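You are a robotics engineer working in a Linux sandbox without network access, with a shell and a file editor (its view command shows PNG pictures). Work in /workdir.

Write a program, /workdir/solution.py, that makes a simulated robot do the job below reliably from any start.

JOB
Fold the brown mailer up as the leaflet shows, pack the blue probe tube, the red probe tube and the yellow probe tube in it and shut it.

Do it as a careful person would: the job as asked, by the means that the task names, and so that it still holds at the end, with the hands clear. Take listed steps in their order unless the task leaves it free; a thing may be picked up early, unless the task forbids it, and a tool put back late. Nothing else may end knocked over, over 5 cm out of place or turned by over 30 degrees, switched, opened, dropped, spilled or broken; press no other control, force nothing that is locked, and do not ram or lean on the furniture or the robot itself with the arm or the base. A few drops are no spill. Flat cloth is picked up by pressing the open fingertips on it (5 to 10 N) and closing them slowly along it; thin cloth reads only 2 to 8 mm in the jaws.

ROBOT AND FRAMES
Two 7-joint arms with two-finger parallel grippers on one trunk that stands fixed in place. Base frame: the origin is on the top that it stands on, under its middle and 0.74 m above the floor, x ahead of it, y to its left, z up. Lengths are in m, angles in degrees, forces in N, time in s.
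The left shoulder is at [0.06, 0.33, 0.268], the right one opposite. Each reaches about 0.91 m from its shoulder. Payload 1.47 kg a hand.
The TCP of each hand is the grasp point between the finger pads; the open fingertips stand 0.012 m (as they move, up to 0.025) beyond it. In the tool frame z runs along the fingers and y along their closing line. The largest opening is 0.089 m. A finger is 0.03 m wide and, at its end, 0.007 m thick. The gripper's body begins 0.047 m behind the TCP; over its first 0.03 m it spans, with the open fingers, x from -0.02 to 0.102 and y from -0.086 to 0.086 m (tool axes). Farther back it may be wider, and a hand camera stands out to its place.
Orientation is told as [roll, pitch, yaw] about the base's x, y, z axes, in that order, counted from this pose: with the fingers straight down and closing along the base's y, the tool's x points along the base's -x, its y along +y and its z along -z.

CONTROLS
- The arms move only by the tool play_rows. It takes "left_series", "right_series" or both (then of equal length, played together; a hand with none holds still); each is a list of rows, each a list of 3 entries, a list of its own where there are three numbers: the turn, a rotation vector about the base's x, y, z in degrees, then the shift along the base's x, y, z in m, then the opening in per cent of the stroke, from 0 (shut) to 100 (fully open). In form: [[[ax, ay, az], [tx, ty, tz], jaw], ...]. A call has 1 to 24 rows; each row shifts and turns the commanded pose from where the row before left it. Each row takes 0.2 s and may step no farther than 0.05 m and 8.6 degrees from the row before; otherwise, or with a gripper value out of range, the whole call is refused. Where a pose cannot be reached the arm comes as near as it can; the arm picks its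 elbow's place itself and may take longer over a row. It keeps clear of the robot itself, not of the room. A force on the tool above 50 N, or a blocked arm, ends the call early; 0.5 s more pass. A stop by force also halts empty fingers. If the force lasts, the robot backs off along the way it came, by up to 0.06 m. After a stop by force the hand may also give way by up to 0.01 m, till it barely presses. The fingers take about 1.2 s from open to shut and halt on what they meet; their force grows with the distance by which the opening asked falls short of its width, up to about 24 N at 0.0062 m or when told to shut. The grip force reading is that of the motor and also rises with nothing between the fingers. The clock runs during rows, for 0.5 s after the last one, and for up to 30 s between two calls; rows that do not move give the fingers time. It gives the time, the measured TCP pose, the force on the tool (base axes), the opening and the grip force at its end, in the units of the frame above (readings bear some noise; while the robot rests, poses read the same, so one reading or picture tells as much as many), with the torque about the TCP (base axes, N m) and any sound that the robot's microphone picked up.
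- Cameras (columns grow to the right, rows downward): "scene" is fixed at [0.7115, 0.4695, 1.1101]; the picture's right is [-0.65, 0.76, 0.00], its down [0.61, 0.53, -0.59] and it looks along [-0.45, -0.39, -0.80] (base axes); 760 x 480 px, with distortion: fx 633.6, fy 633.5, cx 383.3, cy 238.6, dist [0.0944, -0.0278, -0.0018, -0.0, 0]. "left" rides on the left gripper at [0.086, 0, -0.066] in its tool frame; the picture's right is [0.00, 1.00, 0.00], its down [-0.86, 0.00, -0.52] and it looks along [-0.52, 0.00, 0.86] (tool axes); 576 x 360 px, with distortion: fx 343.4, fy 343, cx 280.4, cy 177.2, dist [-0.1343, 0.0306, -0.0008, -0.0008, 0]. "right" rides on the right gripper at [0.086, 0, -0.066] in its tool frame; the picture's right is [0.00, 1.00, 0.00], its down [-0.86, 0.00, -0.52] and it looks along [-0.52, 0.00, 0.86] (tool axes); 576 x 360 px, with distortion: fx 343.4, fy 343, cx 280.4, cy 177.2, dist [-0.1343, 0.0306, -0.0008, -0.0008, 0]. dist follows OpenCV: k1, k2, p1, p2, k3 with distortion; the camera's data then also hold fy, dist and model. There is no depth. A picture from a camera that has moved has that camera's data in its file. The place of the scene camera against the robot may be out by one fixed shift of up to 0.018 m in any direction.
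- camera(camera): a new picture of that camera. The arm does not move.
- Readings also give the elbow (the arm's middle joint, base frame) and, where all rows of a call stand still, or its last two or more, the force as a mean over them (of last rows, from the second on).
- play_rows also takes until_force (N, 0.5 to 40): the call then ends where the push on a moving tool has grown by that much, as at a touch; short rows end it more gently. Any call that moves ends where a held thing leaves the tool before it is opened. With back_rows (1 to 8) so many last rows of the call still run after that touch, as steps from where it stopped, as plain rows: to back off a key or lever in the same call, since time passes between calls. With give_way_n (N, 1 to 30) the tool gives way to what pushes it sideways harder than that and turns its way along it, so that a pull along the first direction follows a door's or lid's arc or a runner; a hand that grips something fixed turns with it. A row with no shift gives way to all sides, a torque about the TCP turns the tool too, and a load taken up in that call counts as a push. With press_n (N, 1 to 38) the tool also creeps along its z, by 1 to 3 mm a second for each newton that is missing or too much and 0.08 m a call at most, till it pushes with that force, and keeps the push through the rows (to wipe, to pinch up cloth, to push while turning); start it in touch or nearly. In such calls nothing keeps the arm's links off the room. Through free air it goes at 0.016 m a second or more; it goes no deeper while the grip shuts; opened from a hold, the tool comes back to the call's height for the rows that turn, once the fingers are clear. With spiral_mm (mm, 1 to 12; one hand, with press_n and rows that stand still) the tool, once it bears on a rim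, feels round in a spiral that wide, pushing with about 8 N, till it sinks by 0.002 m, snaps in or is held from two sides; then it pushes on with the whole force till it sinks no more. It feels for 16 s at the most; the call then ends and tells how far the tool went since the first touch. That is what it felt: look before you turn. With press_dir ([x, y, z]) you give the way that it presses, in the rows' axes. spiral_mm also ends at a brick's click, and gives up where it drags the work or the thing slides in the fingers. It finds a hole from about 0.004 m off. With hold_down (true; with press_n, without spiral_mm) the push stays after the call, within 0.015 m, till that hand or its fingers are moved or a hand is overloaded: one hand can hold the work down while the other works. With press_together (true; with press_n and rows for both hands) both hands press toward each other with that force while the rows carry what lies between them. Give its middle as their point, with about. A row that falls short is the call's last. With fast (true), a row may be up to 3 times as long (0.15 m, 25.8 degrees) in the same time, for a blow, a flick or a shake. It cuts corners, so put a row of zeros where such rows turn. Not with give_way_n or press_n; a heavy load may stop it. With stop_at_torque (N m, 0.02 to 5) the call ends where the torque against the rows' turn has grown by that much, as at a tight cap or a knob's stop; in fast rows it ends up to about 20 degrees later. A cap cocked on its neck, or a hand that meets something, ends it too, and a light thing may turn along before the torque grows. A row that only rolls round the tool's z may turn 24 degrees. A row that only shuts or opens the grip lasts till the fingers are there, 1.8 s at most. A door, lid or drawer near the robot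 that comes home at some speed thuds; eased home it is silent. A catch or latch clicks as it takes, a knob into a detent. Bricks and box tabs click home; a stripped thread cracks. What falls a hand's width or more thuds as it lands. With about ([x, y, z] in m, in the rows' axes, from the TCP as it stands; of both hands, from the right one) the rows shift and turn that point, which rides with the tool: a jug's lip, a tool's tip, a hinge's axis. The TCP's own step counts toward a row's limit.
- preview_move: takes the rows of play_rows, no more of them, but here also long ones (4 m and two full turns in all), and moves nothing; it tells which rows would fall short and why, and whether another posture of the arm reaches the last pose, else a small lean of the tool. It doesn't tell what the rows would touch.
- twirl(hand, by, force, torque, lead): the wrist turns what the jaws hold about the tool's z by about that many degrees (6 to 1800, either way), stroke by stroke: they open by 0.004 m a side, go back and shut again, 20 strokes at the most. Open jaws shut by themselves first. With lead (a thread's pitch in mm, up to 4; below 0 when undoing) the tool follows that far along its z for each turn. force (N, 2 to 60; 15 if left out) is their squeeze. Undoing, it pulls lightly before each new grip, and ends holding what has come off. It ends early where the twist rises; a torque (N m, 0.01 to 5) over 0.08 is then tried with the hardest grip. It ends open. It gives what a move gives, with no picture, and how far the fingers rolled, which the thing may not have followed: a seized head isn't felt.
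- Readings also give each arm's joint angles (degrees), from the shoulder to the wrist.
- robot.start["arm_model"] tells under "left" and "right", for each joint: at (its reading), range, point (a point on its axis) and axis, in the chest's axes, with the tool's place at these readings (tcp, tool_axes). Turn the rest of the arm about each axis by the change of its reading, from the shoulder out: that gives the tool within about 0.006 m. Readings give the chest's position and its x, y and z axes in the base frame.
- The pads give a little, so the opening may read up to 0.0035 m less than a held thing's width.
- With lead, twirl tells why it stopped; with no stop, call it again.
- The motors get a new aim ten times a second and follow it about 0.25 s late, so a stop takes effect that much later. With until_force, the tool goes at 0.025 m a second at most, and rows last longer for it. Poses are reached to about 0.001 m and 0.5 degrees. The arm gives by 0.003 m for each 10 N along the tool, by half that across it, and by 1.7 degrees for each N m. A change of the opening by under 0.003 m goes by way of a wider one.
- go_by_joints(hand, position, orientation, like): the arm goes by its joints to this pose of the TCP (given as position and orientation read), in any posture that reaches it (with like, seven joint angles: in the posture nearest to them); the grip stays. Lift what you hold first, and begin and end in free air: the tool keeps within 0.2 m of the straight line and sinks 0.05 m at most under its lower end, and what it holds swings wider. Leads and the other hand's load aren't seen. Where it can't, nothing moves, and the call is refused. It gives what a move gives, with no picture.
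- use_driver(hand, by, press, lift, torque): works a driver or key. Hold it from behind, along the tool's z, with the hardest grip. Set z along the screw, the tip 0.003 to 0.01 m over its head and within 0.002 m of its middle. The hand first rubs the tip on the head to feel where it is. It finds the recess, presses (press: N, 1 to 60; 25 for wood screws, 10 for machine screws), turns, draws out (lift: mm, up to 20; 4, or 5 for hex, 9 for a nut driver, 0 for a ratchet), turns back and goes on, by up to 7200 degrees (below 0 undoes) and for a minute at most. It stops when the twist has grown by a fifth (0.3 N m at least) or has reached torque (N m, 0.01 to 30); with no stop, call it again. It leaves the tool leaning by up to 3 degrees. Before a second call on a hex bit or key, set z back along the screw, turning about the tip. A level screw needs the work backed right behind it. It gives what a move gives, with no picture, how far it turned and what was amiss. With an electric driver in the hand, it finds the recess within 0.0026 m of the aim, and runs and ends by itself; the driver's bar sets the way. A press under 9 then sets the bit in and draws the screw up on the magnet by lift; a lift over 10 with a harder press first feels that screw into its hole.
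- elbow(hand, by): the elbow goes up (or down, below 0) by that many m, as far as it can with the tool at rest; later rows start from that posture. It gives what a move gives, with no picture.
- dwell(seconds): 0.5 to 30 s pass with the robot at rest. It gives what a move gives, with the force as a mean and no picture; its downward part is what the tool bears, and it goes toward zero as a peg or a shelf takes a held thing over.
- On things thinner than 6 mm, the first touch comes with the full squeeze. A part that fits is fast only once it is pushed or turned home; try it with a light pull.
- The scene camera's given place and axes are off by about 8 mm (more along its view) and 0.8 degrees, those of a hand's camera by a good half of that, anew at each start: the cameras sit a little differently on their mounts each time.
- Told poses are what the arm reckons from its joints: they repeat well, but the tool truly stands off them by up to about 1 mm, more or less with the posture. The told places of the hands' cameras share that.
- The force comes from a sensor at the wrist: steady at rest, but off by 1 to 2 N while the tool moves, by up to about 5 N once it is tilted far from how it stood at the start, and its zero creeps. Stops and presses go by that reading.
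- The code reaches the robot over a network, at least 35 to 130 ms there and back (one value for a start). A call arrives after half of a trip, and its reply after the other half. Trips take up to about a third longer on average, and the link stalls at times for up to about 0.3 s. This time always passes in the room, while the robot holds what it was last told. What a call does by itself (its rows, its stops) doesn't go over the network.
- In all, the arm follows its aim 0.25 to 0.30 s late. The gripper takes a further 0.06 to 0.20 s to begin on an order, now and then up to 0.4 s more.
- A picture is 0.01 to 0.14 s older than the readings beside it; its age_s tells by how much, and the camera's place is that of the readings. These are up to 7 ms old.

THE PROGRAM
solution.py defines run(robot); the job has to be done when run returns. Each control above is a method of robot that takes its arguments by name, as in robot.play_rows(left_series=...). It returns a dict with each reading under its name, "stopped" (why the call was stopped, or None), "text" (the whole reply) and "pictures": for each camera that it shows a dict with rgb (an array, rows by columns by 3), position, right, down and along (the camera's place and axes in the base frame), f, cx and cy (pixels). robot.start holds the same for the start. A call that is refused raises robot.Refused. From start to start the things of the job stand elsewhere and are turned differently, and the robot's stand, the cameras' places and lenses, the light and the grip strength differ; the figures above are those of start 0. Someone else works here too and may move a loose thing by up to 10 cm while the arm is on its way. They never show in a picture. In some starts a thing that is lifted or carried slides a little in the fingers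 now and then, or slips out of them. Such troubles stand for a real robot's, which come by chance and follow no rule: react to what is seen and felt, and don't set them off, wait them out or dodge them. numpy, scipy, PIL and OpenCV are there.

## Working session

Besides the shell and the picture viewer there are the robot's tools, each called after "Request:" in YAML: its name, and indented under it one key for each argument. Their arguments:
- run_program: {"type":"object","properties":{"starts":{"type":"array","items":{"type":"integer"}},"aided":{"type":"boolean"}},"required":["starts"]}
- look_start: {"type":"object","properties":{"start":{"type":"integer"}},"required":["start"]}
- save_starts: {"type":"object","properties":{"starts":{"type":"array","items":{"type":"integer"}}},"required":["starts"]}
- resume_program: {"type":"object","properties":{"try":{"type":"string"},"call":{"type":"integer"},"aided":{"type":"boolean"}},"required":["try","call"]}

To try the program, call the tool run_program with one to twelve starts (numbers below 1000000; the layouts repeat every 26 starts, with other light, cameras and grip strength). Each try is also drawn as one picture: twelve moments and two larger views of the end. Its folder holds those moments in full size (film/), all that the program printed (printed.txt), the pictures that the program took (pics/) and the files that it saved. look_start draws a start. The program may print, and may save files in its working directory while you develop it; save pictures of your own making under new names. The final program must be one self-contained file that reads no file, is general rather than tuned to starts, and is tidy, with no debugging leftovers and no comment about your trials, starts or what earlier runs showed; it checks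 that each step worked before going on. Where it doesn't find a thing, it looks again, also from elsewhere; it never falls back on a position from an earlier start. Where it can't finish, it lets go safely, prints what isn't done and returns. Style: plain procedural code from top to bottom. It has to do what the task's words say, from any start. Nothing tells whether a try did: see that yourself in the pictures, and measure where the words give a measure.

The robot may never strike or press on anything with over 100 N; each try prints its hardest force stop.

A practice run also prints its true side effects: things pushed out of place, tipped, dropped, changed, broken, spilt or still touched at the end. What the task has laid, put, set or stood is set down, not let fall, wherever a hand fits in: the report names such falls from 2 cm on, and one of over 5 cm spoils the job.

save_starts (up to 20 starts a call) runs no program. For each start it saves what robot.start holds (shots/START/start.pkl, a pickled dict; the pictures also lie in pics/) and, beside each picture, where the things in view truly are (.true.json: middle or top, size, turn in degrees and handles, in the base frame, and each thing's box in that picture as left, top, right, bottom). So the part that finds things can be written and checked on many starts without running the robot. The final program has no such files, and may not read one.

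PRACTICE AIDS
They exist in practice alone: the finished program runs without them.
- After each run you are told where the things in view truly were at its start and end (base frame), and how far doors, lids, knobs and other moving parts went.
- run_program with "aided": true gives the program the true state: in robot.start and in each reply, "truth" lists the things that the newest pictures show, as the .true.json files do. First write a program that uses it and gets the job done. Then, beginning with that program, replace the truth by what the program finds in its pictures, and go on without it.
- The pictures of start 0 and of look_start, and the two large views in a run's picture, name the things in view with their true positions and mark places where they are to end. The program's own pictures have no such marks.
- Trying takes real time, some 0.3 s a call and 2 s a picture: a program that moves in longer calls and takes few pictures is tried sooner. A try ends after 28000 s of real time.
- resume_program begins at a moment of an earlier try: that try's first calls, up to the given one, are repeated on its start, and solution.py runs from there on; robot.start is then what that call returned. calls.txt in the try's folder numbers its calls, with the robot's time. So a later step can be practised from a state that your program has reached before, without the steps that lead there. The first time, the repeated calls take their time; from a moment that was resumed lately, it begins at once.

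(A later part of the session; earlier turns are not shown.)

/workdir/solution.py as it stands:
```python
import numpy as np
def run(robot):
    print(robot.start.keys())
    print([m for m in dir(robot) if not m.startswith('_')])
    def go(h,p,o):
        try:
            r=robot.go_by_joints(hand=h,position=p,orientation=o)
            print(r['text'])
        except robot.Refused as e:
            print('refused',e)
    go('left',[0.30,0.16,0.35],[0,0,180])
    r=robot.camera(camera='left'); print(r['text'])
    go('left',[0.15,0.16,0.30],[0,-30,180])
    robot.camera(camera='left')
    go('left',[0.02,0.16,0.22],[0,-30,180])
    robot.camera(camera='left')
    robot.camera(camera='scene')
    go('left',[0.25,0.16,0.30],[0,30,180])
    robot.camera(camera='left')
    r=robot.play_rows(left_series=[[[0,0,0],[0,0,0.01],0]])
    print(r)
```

```bash
cd /workdir; ls -R runs/003_start5 | head -50; cat runs/003_start5/calls.txt; cut -c1-400 runs/003_start5/printed.txt | head -120
```

```text
runs/003_start5:
calls.txt
film
film.png
pics
printed.txt
solution.py

runs/003_start5/film:
00_0s.png
01_0s.png
02_8s.png
03_8s.png
04_8s.png
05_8s.png
06_8s.png
07_8s.png
08_8s.png
09_8s.png
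10_11s.png
11_11s.png

runs/003_start5/pics:
000_left.json
000_left.png
000_right.json
000_right.png
000_scene.json
000_scene.png
002_left.json
002_left.png
004_left.json
004_left.png
007_left.json
007_left.png
008_scene.json
008_scene.png
010_left.json
010_left.png
1 3.4 s go_by_joints
2 3.5 s camera
3 4.8 s go_by_joints
4 4.8 s camera
5 7.9 s go_by_joints
6 7.9 s camera
7 8.0 s camera
8 9.5 s go_by_joints
9 9.5 s camera
10 10.9 s play_rows
dict_keys(['stopped', 'text', 'time_s', 'left_position', 'left_orientation', 'left_contact_force', 'left_ft_torque', 'left_opening', 'left_gripper_force', 'left_joint angles', 'left_elbow', 'right_position', 'right_orientation', 'right_contact_force', 'right_ft_torque', 'right_opening', 'right_gripper_force', 'right_joint angles', 'right_elbow', 'chest position', 'chest axes', 'truth', 'pictures',
['Refused', 'start']
time_s: 3.4
left_position: [0.2996, 0.1596, 0.3501]
left_orientation: [0.0, -0.2, -179.8]
left_contact_force: [0.0, 0.0, 0.1]
left_ft_torque: [0.0, 0.0, -0.01]
left_opening: 0.0888
left_gripper_force: 0.0
left_joint angles: [-48.4, -65.3, 41.0, 124.2, 39.2, 109.5, -13.1]
left_elbow: [-0.08, 0.1201, 0.426]
right_position: [0.4295, -0.2952, 0.2854]
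right_orientation: [0.0, 0.0, 0.0]
right_contact_force: [-0.3, 0.0, 0.0]
right_ft_torque: [0.0, -0.05, -0.01]
right_opening: 0.0888
right_gripper_force: 0.1
right_joint angles: [65.5, -34.1, -47.7, 126.9, -25.0, 78.7, -151.6]
right_elbow: [0.039, -0.4689, 0.5299]
chest position: [0.0001, 0.0, 0.2679]
chest axes: [[1.0, 0.0, 0.0], [0.0, 1.0, 0.0], [0.0, 0.0, 1.0]]
taken
time_s: 4.8
left_position: [0.1498, 0.1599, 0.3002]
left_orientation: [0.0, -29.9, -179.8]
left_contact_force: [0.5, 0.0, 0.0]
left_ft_torque: [0.0, 0.06, -0.01]
left_opening: 0.0888
left_gripper_force: 0.0
left_joint angles: [-24.3, -56.8, 38.0, 135.8, 31.9, 123.7, 1.6]
left_elbow: [-0.13, 0.209, 0.4629]
right_position: [0.4295, -0.2951, 0.2854]
right_orientation: [0.0, 0.0, 0.0]
right_contact_force: [0.0, 0.2, 0.0]
right_ft_torque: [-0.03, -0.01, 0.0]
right_opening: 0.0888
right_gripper_force: 0.0
right_joint angles: [65.5, -34.1, -47.7, 126.9, -25.0, 78.7, -151.6]
right_elbow: [0.039, -0.4689, 0.5299]
chest position: [0.0001, 0.0, 0.2679]
chest axes: [[1.0, 0.0, 0.0], [0.0, 1.0, 0.0], [0.0, 0.0, 1.0]]
time_s: 7.9
left_position: [0.1012, 0.1793, 0.2761]
left_orientation: [2.0, -17.6, -176.4]
left_contact_force: [-0.2, -0.1, -0.1]
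left_ft_torque: [0.0, -0.01, 0.0]
left_opening: 0.0888
left_gripper_force: 0.1
left_joint angles: [38.3, -63.8, 6.1, 153.0, 19.5, 101.6, 46.5]
left_elbow: [-0.1317, 0.474, 0.444]
right_position: [0.4295, -0.2952, 0.2854]
right_orientation: [0.0, 0.0, 0.0]
right_contact_force: [-0.5, 0.2, -0.4]
right_ft_torque: [-0.03, -0.08, 0.0]
right_opening: 0.0888
right_gripper_force: 0.1
right_joint angles: [65.5, -34.1, -47.7, 126.9, -25.0, 78.7, -151.6]
right_elbow: [0.039, -0.4689, 0.5299]
the left forearm leant on something, up to 56 N
chest position: [0.0001, 0.0, 0.2679]
chest axes: [[1.0, 0.0, 0.0], [0.0, 1.0, 0.0], [0.0, 0.0, 1.0]]
hardest press of base, trunk or arm so far: 55 N
stops so far: 1
stopped (left hand): the arm was blocked (forearm on something outside); the commanded pose is now the measured one
time_s: 9.5
left_position: [0.2505, 0.1603, 0.3003]
left_orientation: [-0.2, 30.0, 179.9]
left_contact_force: [-0.3, 0.1, 0.2]
left_ft_torque: [0.01, -0.02, 0.0]
left_opening: 0.0888
left_gripper_force: 0.2
left_joint angles: [44.8, -65.9, 13.0, 158.4, -12.4, 68.5, 54.7]
left_elbow: [-0.123, 0.495, 0.434]
right_position: [0.4295, -0.2952, 0.2854]
right_orientation: [0.0, 0.0, 0.0]
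right_contact_force: [-0.8, 0.3, 0.0]
right_ft_torque: [-0.04, -0.11, 0.0]
right_opening: 0.0888
right_gripper_force: 0.1
right_joint angles: [65.5, -34.1, -47.7, 126.9, -25.0, 78.7, -151.6]
right_elbow: [0.039, -0.4689, 0.5299]
chest position: [0.0001, 0.0, 0.2679]
chest axes: [[1.0, 0.0, 0.0], [0.0, 1.0, -0.0001], [0.0, 0.0001, 1.0]]
hardest press of base, trunk or arm so far: 55 N
stops so far: 1
{'stopped': None, 'text': "time_s: 10.9\nleft_position: [0.2501, 0.1605, 0.3099]\nleft_orientation: [-0.2, 30.1, 179.8]\nleft_contact_force: [-0.3, -0.2, -0.1]\nleft_ft_torque: [0.03, -0.04, 0.01]\nleft_opening: 0.0127\nleft_gripper_force: 1.0\nleft_joint angles: [44.5, -65.8, 12.8, 156.9, -12.4, 69.6, 54.2]\nleft_elbow: [-0.124, 0.4941, 0.4351]\nright_position: [0.4295, -0.2952, 0.2854]\nright_or
```

View /workdir/runs/003_start5/film.png

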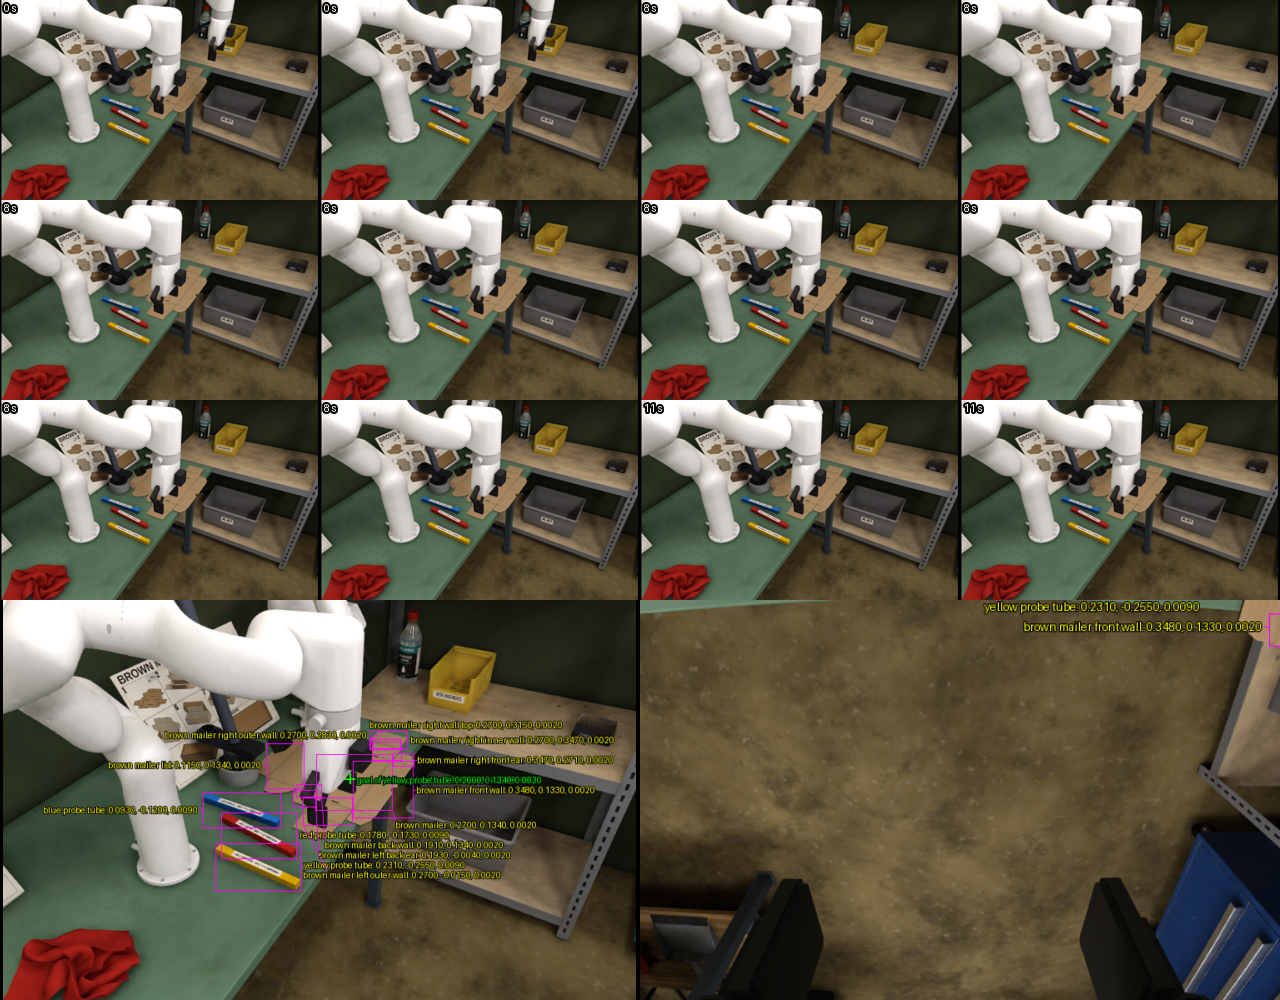

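```bash
cd /workdir; python3 -c "
from PIL import Image
im=Image.new('RGB',(576*4,360*4))
for i,n in enumerate(['002','004','007','010']):
    im.paste(Image.open(f'runs/003_start5/pics/{n}_left.png').resize((1152,720),Image.LANCZOS),(1152*(i%2),720*(i//2)))
im.save('v/a.jpg',quality=92)"
```

```text
(no output)
```

View /workdir/v/a.jpg

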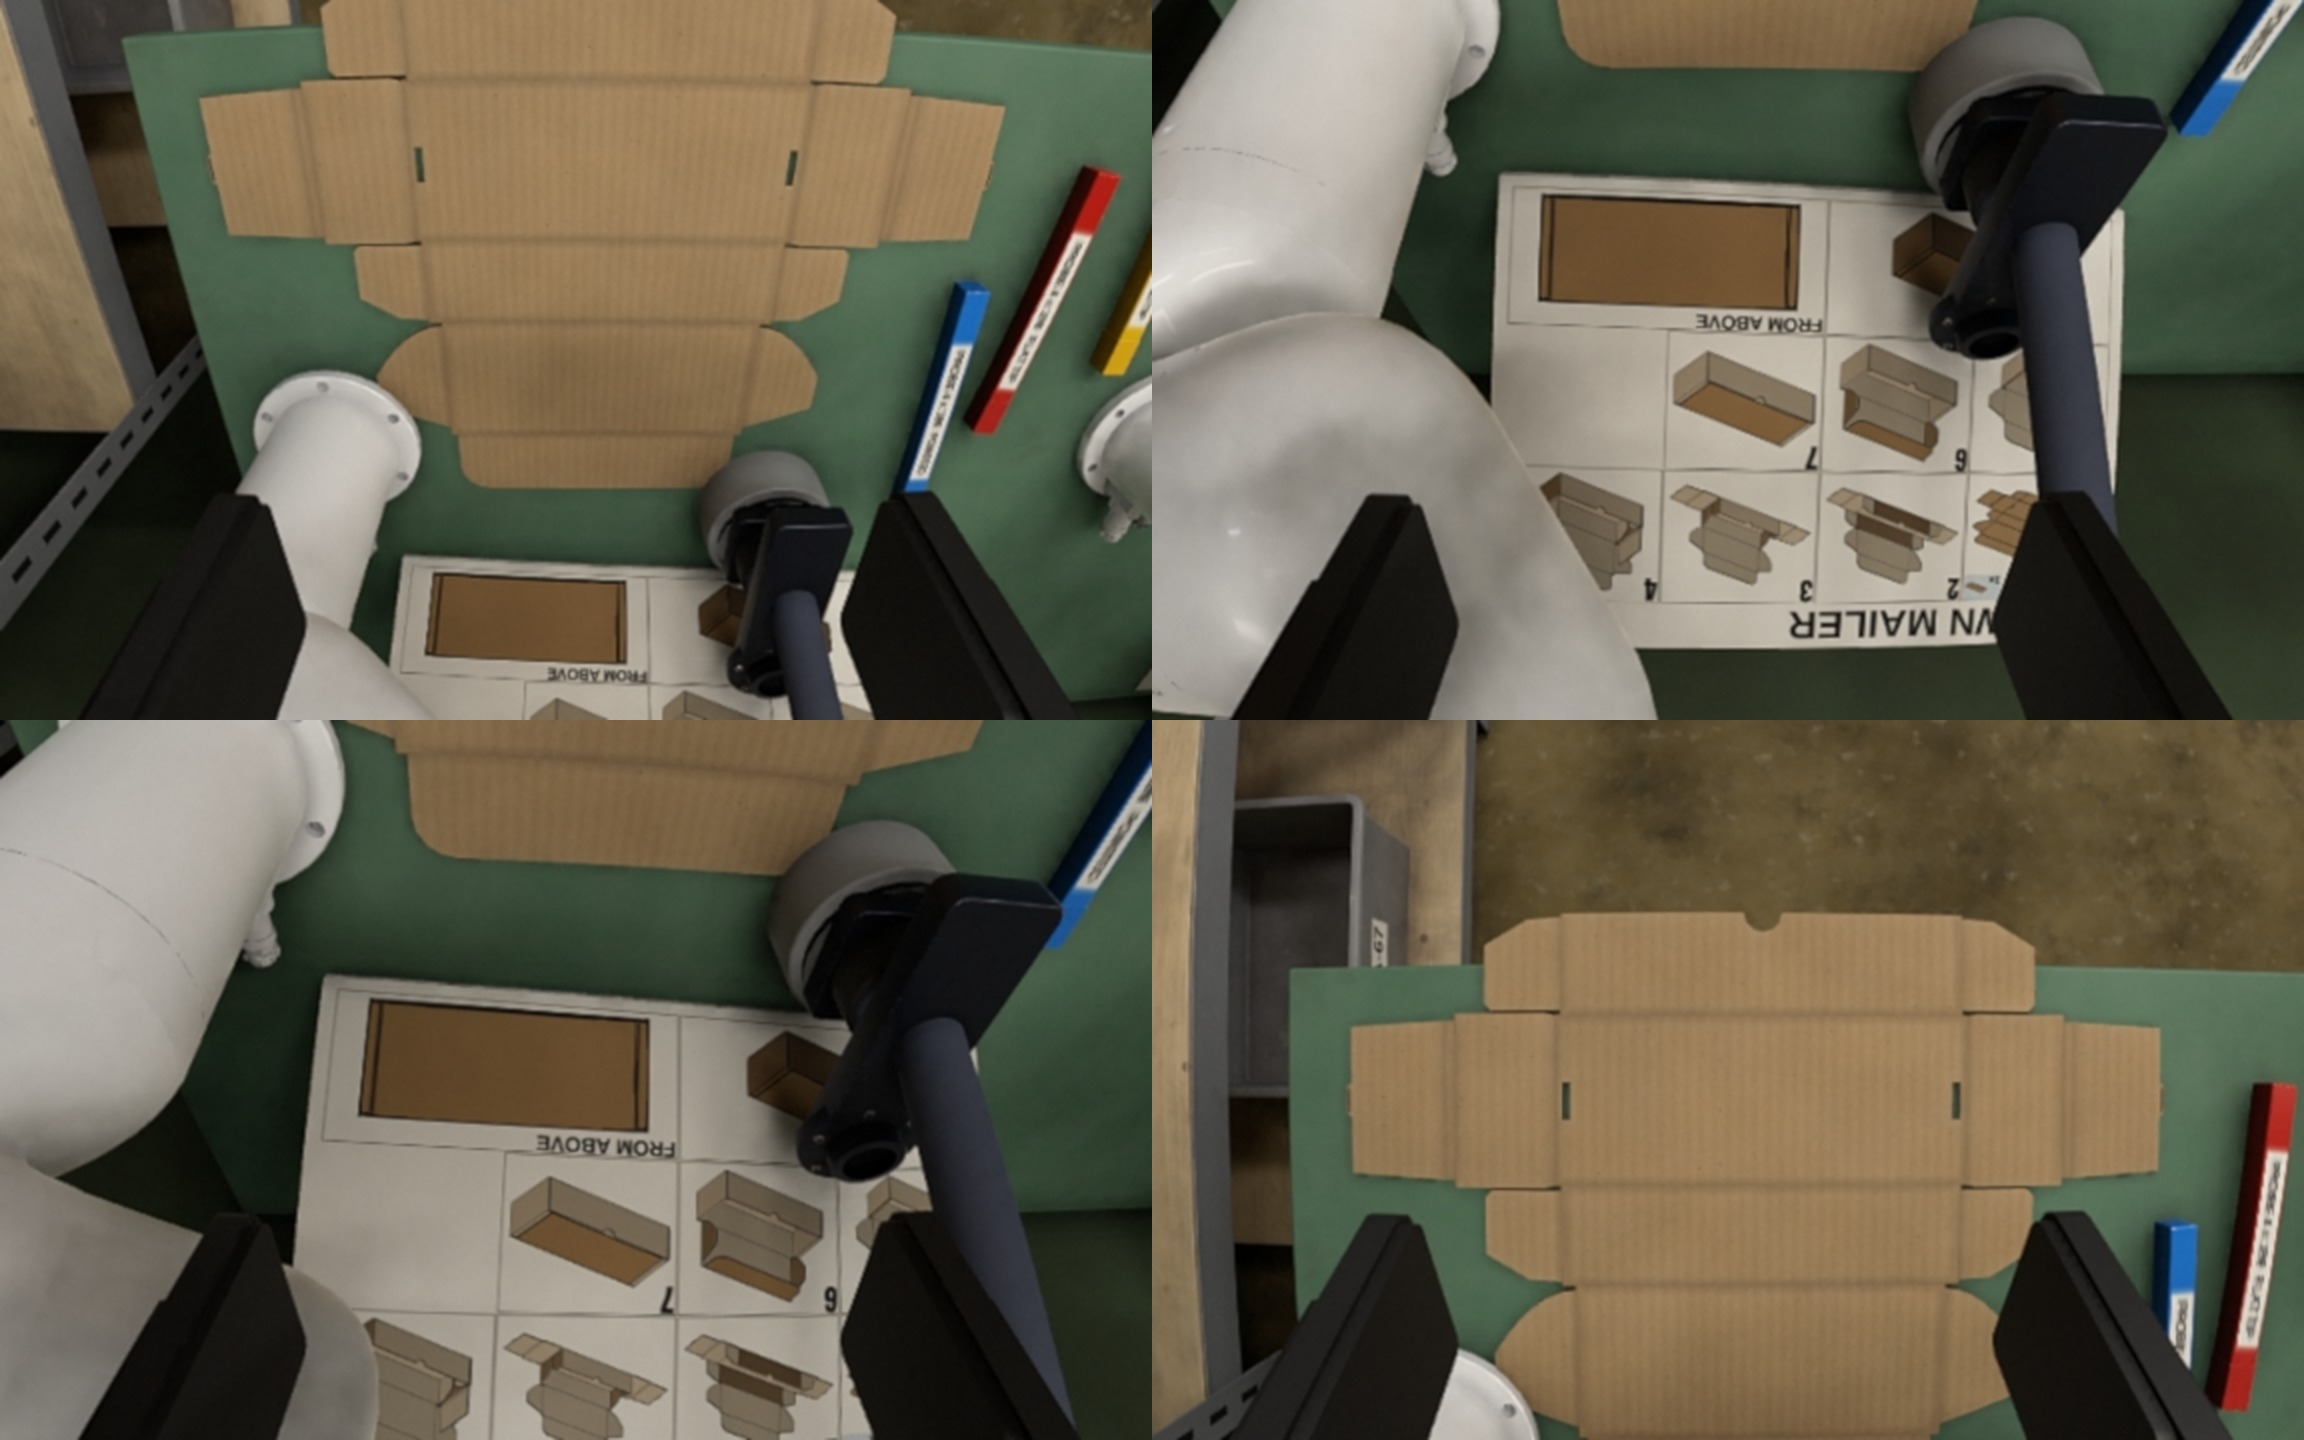

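```bash
cd /workdir; python3 -c "
from PIL import Image
a=Image.open('runs/003_start5/pics/004_left.png').crop((170,80,490,330)).rotate(180).resize((1600,1250),Image.LANCZOS)
a.save('v/a.jpg',quality=92)
a=Image.open('shots/24/pics/000_scene.png').crop((60,0,380,250)).resize((1600,1250),Image.LANCZOS)
a.save('v/b.jpg',quality=92)"
```

```text
(no output)
```

View /workdir/v/a.jpg

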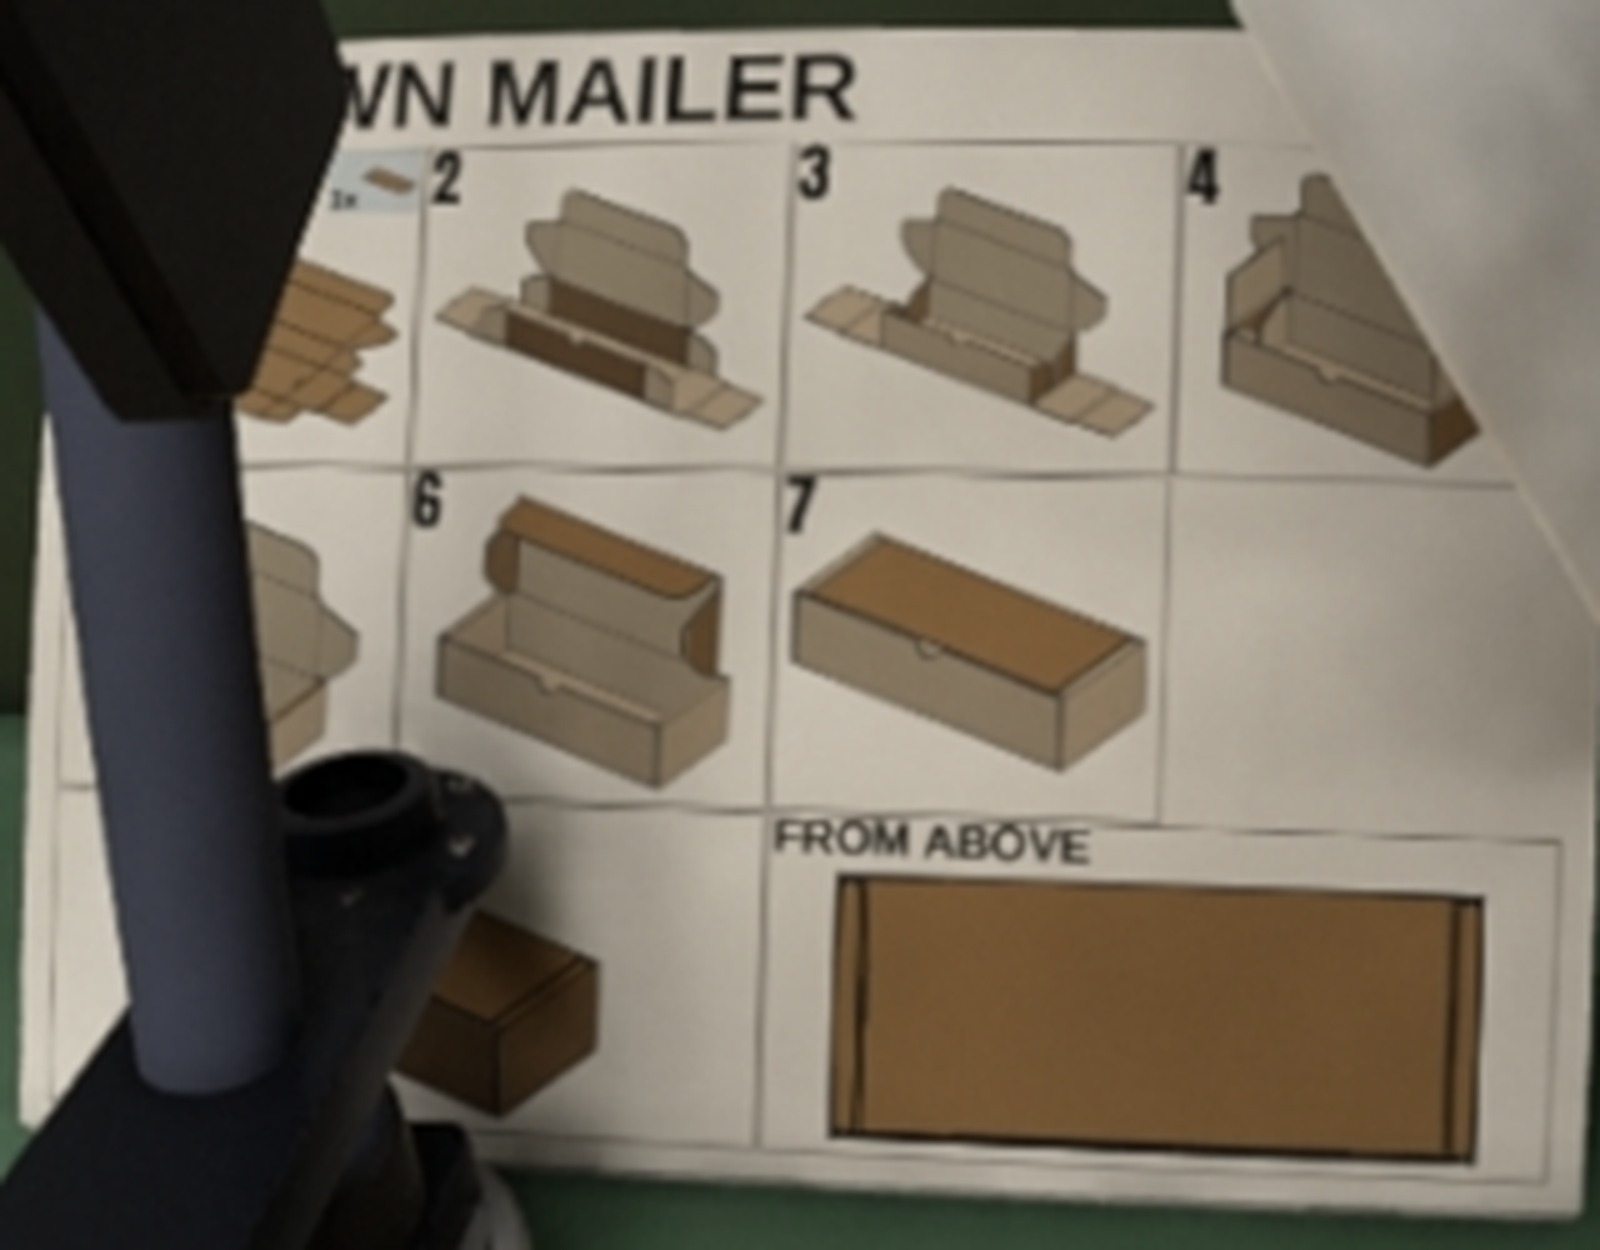

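View /workdir/v/b.jpg

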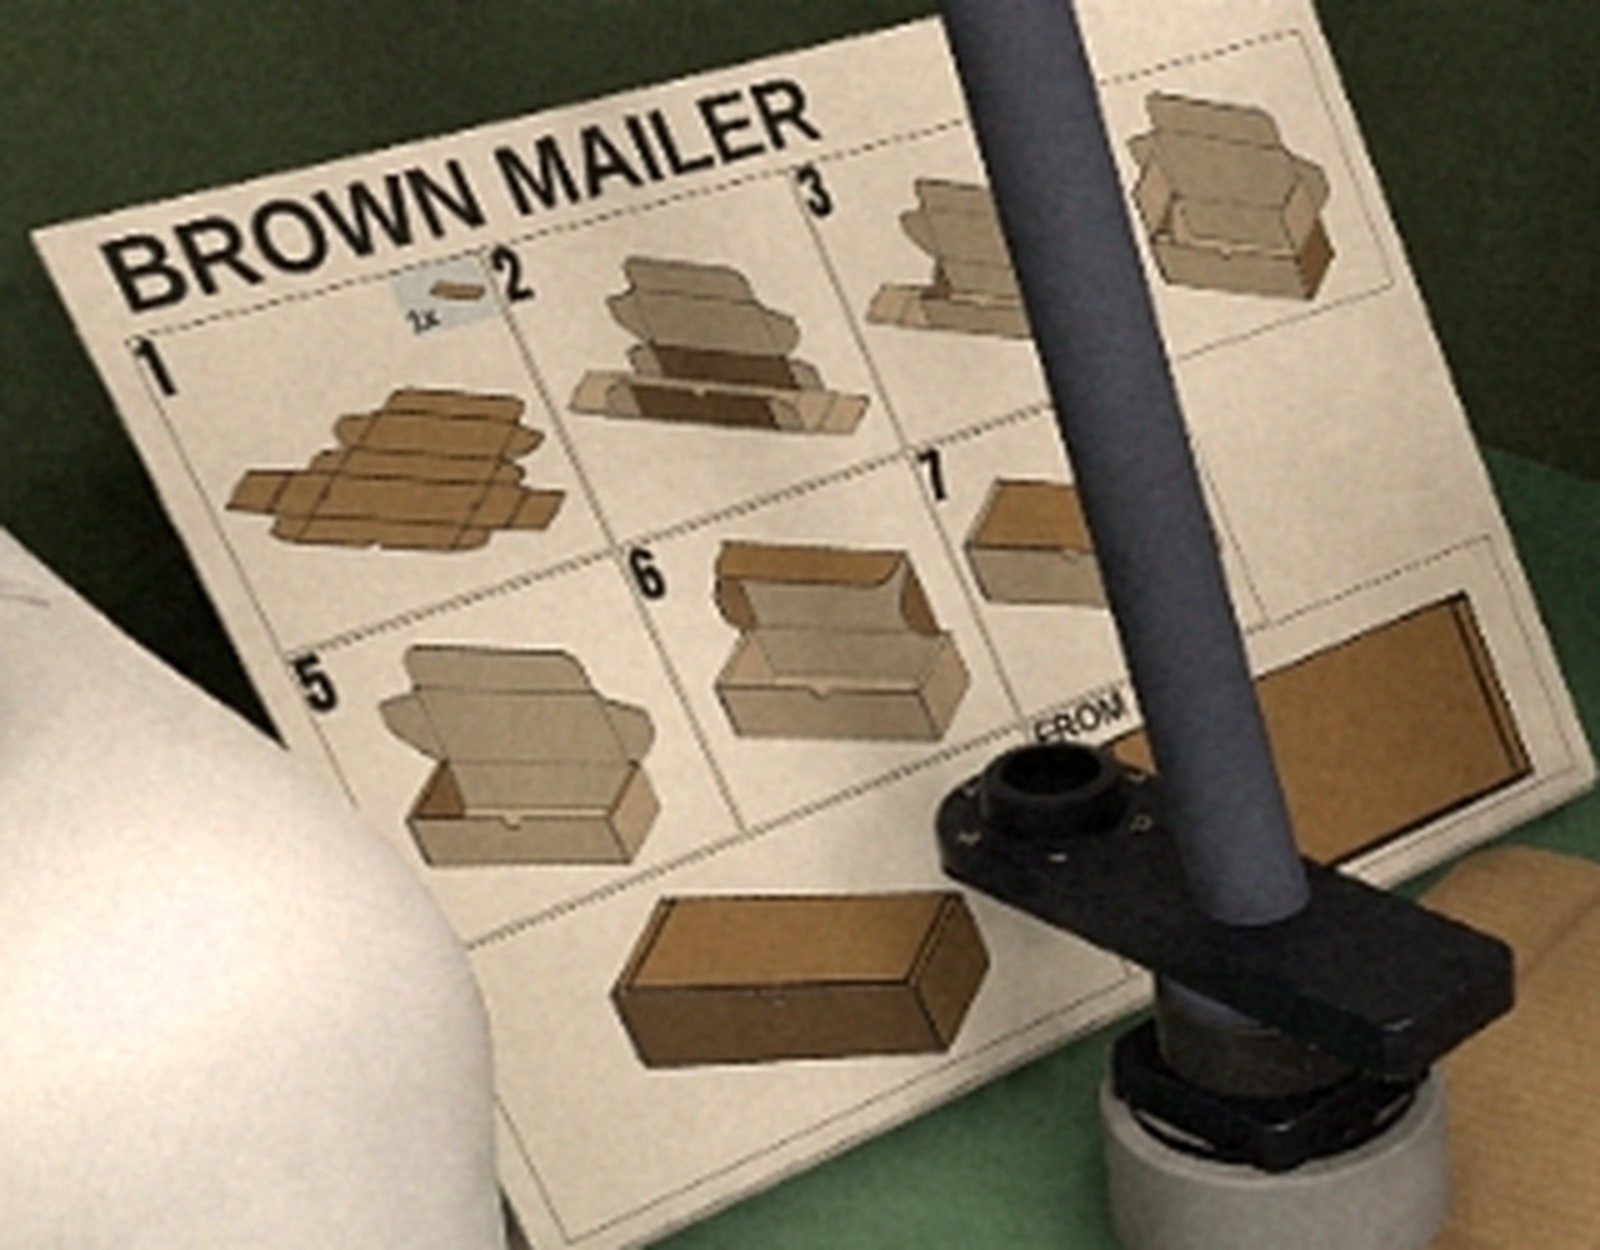

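```bash
cd /workdir; mkdir -p dev; cat > dev/util.py <<'EOF'
import numpy as np, json, cv2, pickle, glob, os
from PIL import Image, ImageDraw
def load(path):
    c=json.load(open(path.replace('.png','.json')))
    for k in ('position','right','down','along','dist'): c[k]=np.array(c[k],float)
    c['rgb']=np.array(Image.open(path).convert('RGB'))
    return c
def proj(c,P):
    d=np.asarray(P,float)-c['position']
    z=d@c['along']; x=d@c['right']/z; y=d@c['down']/z
    k1,k2,p1,p2,k3=c['dist']; r=x*x+y*y; g=1+k1*r+k2*r*r+k3*r**3
    xd=x*g+2*p1*x*y+p2*(r+2*x*x); yd=y*g+p1*(r+2*y*y)+2*p2*x*y
    return np.stack([c['f']*xd+c['cx'],c['fy']*yd+c['cy']],-1)
def ortho(c,x0,x1,y0,y1,z,res):
    xs=np.arange(x1,x0,-res); ys=np.arange(y1,y0,-res)
    X,Y=np.meshgrid(xs,ys,indexing='ij')
    uv=proj(c,np.stack([X,Y,0*X+z],-1)).astype(np.float32)
    return cv2.remap(c['rgb'],uv[...,0],uv[...,1],cv2.INTER_CUBIC)
def sheet(paths,out='/workdir/v/a.jpg',cols=3,w=640,labels=None):
    ims=[Image.open(p).convert('RGB') if isinstance(p,str) else Image.fromarray(p) for p in paths]
    h=int(w*ims[0].height/ims[0].width); rows=(len(ims)+cols-1)//cols
    S=Image.new('RGB',(w*cols,h*rows))
    for i,a in enumerate(ims):
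        a=a.resize((w,h),Image.LANCZOS)
        t=labels[i] if labels else (os.path.basename(paths[i]) if isinstance(paths[i],str) else str(i))
        ImageDraw.Draw(a).text((4,2),t,fill='yellow',font_size=16)
        S.paste(a,(w*(i%cols),h*(i//cols)))
    S.save(out,quality=88)
EOF
cat > dev/o1.py <<'EOF'
from util import *
ims=[]
for n in ['010','002']:
    c=load(f'/workdir/runs/003_start5/pics/{n}_left.png')
    o=ortho(c,0.27-0.27,0.27+0.13,0.1335-0.26,0.1335+0.26,0.003,0.0004)
    im=Image.fromarray(o); d=ImageDraw.Draw(im)
    for u in range(-260,131,20):
        r=(130-u)/0.4; d.line([(0,r),(1300,r)],fill=(255,255,255) if u%100==0 else (90,90,255),width=1); d.text((2,r),str(u),fill='yellow')
    for v in range(-260,261,20):
        r=(260-v)/0.4; d.line([(r,0),(r,1000)],fill=(255,255,255) if v%100==0 else (90,90,255),width=1); d.text((r,2),str(v),fill='yellow')
    im.save(f'/workdir/v/o{n}.jpg',quality=92)
EOF
cd dev; python3 o1.py
```

```text
(no output)
```

View /workdir/v/o002.jpg

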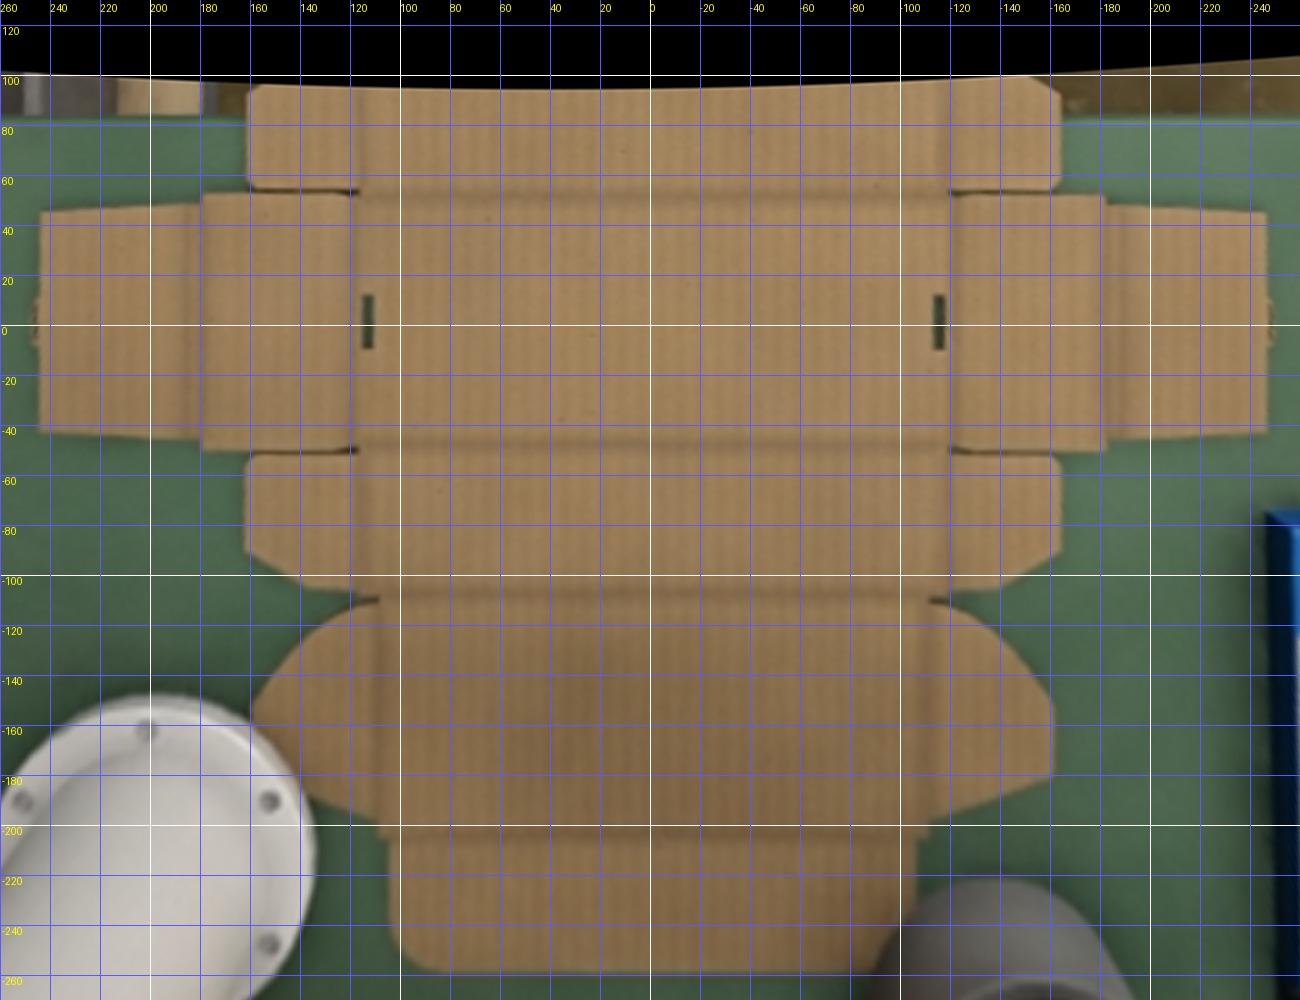

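View /workdir/v/o010.jpg

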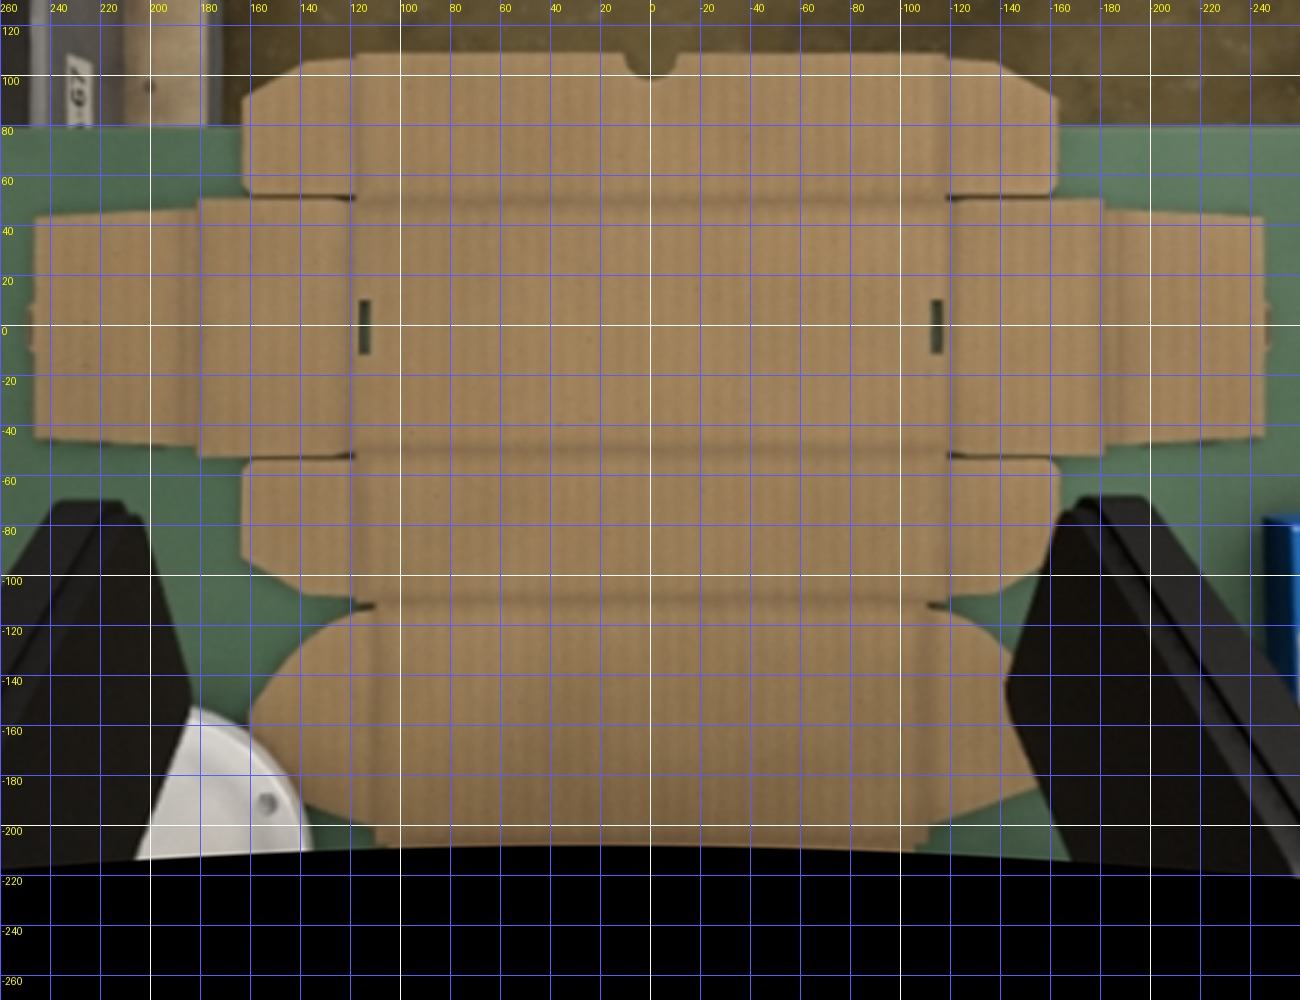

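```bash
cd /workdir; cat > dev/kin.py <<'EOF'
import numpy as np, pickle
from scipy.spatial.transform import Rotation as Rot
d=pickle.load(open('/workdir/shots/0/start.pkl','rb'))
for h in ('left','right'):
    m=d['arm_model'][h]
    P=np.array(m['point'])+[0,0,0.268]; A=np.array(m['axis']); A/=np.linalg.norm(A,axis=1)[:,None]
    tcp=np.array(m['tcp'])+[0,0,0.268]; T=np.array(m['tool_axes']).T
    for i in range(6,-1,-1):
        R=Rot.from_rotvec(A[i]*np.radians(-m['at'][i])).as_matrix()
        tcp=P[i]+R@(tcp-P[i]); T=R@T
        for j in range(i+1,7):
            P[j]=P[i]+R@(P[j]-P[i]); A[j]=R@A[j]
    print(h); print(np.round(P,4)); print(np.round(A,3)); print(np.round(tcp,4)); print(np.round(T,3))
EOF
python3 dev/kin.py
cat > dev/lib0.py <<'EOF'
import numpy as np, cv2
from scipy.spatial.transform import Rotation as Rot, Slerp
R0=np.array([[-1.,0,0],[0,1,0],[0,0,-1]])
def ori(r,p,y): return Rot.from_euler('xyz',[r,p,y],degrees=True).as_matrix()@R0
def eul(R): return Rot.from_matrix(R@R0.T).as_euler('xyz',degrees=True)
def rot(ax,deg): 
    ax=np.array(ax,float); return Rot.from_rotvec(ax/np.linalg.norm(ax)*np.radians(deg)).as_matrix()
def frame(z,x):
    z=np.array(z,float); z/=np.linalg.norm(z); x=np.array(x,float); x-=z*(x@z); x/=np.linalg.norm(x)
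    return np.stack([x,np.cross(z,x),z],1)
S={}
def init(robot):
    S['robot']=robot; S['r']=robot.start
    for h in ('left','right'):
        sync(h); S[h+'j']=100*robot.start[h+'_opening']/0.0888
        S[h+'j']=0 if S[h+'j']<5 else min(100,S[h+'j'])
def sync(h):
    S[h]=(np.array(S['r'][h+'_position']),ori(*S['r'][h+'_orientation']))
def note(r,tag=''):
    S['r']=r
    ex=[l for l in r['text'].split('\n') if not l.startswith(('left_','right_','chest','time_s','truth'))]
    print(f"[{r['time_s']}] {tag}",*[f"{h[0]}:{r[h+'_position']} {r[h+'_orientation']} F{r[h+'_contact_force']} o{r[h+'_opening']}" for h in S.get('hs',('left','right'))],ex if ex else '')
def rows_of(h,way,step,ang):
    p,R=S[h]; j=S[h+'j']; out=[]
    for w in way:
        p2,R2=np.array(w[0],float),w[1]; j2=w[2] if len(w)>2 else j
        rv=Rot.from_matrix(R2@R.T).as_rotvec(degrees=True)
        out.append((p2-p,rv,j2,max(1,int(np.ceil(max(np.linalg.norm(p2-p)/step,np.linalg.norm(rv)/ang))))))
        p,R,j=p2,R2,j2
    return out,(p,R),j
def move(left=None,right=None,step=0.03,ang=8,tag='',**kw):
    ways={h:w for h,w in (('left',left),('right',right)) if w}
    S['hs']=tuple(ways)
    seg={h:rows_of(h,w,step,ang) for h,w in ways.items()}
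    n=max(len(w) for w in ways.values()); rows={h:[] for h in ways}
    for i in range(n):
        k=max(seg[h][0][i][3] for h in ways if i<len(seg[h][0]))
        for h in ways:
            dp,rv,j,_=seg[h][0][i] if i<len(seg[h][0]) else (np.zeros(3),np.zeros(3),seg[h][2],1)
            rows[h]+=[[(rv/k).tolist(),(dp/k).tolist(),float(j)]]*k
    N=len(next(iter(rows.values())))
    for a in range(0,N,24):
        r=S['robot'].play_rows(**{h+'_series':rows[h][a:a+24] for h in ways},**kw)
        note(r,tag)
        if r['stopped']: break
    for h in ways:
        S[h]=seg[h][1]; S[h+'j']=seg[h][2]
        if r['stopped'] or 'press_n' in kw: sync(h)
    return r
def jaw(h,j):
    return move(**{h:[(*S[h],j)]},tag='jaw')
def go(h,p,R,like=None):
    kw={'like':list(like)} if like is not None else {}
    S['hs']=(h,)
    r=S['robot'].go_by_joints(hand=h,position=list(map(float,p)),orientation=eul(R).tolist(),**kw)
    note(r,'go'); print('   q',r[h+'_joint angles'],'elbow',r[h+'_elbow'])
    S[h]=(np.array(p,float),R)
    if r['stopped']: sync(h)
    return r
def state(r=None):
    r=r or S['r']; out=[]
    for t in r.get('truth',[]):
        n=t['name'].replace('brown mailer','').strip()
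        if 'now' in t: out.append(f"{n}={t['now']:.0f}")
        elif n=='': out.append(f"M {t['centre']} yaw {t['yaw']} tilt {t.get('tilt')}")
    print('    ',', '.join(sorted(out)))
def snap(c):
    r=S['robot'].camera(camera=c); state(r); return r
def tipz(j):
    # how far the finger ends stand beyond the TCP
    y=0.0888*j/200+0.026-0.035
    return np.sqrt(0.055**2-y*y)-0.042+0.012
EOF
cat > dev/e1.py <<'EOF'
def run(robot):
    init(robot)
    C=np.array([0.27,0.1335,0.0015]); U=np.array([1.,0,0]); V=np.array([0,1.,0]); Z=np.array([0,0,1.])
    snap('scene')
    # right hand holds the floor down
    go('left',[0.45,0.2,0.2],frame([-0.7,0,-0.7],[0,0,1]),like=[0,0,0,100,0,90,0])
    Rr=rot([1,0,0],30)@ori(0,0,90)
    p=C+V*-0.09+U*-0.02
    go('right',p+Z*0.15,Rr)
    jaw('right',0); jaw('left',0)
    move(right=[(p-Rr[:,2]*0.025+Z*0.02,Rr)])
    move(right=[(p-Rr[:,2]*0.025-Z*0.005,Rr)],step=0.004,until_force=5)
    snap('scene'); snap('right')
    # left: finger under the overhang
    Rl=frame([-0.85,0,-0.5],[0,0,1])
    H=C+U*0.049+V*0.05
    def tip(q,R): return (q-R[:,2]*0.025,R)
    move(left=[tip(H+U*0.11+Z*0.05,Rl),tip(H+U*0.08-Z*0.04,Rl),tip(H+U*0.045-Z*0.04,Rl)])
    snap('left');snap('scene')
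    for z in (-0.03,-0.02,-0.01,0,0.01):
        move(left=[tip(H+U*0.045+Z*z,Rl)]); snap('left')
EOF
cat > mk.sh <<'EOF'
#!/bin/bash
cd /workdir; cat "$@" > solution.py
EOF
chmod +x mk.sh; ./mk.sh dev/lib0.py dev/e1.py
```

```text
left
[[ 0.06    0.33    0.268 ]
 [ 0.06    0.33    0.268 ]
 [ 0.0601  0.33    0.5611]
 [ 0.1125  0.3299  0.561 ]
 [ 0.0351  0.33    0.9036]
 [ 0.0351  0.33    0.9036]
 [-0.0409  0.33    1.0006]]
[[ 0.  0. -1.]
 [ 0.  1.  0.]
 [-0. -0. -1.]
 [-0.  1.  0.]
 [-0.  0. -1.]
 [ 0.  1.  0.]
 [-0.  0. -1.]]
[-0.0409  0.33    1.1504]
[[-1. -0.  0.]
 [ 0. -1. -0.]
 [ 0. -0.  1.]]
right
[[ 0.06   -0.33    0.268 ]
 [ 0.06   -0.33    0.268 ]
 [ 0.06   -0.33    0.5611]
 [ 0.1126 -0.33    0.5611]
 [ 0.0351 -0.33    0.9035]
 [ 0.0351 -0.33    0.9035]
 [-0.041  -0.33    1.0005]]
[[ 0.  0.  1.]
 [-0.  1.  0.]
 [-0.  0.  1.]
 [ 0.  1.  0.]
 [-0. -0.  1.]
 [ 0.  1.  0.]
 [-0. -0.  1.]]
[-0.041  -0.33    1.1503]
[[-1. -0. -0.]
 [ 0. -1. -0.]
 [-0. -0.  1.]]
```

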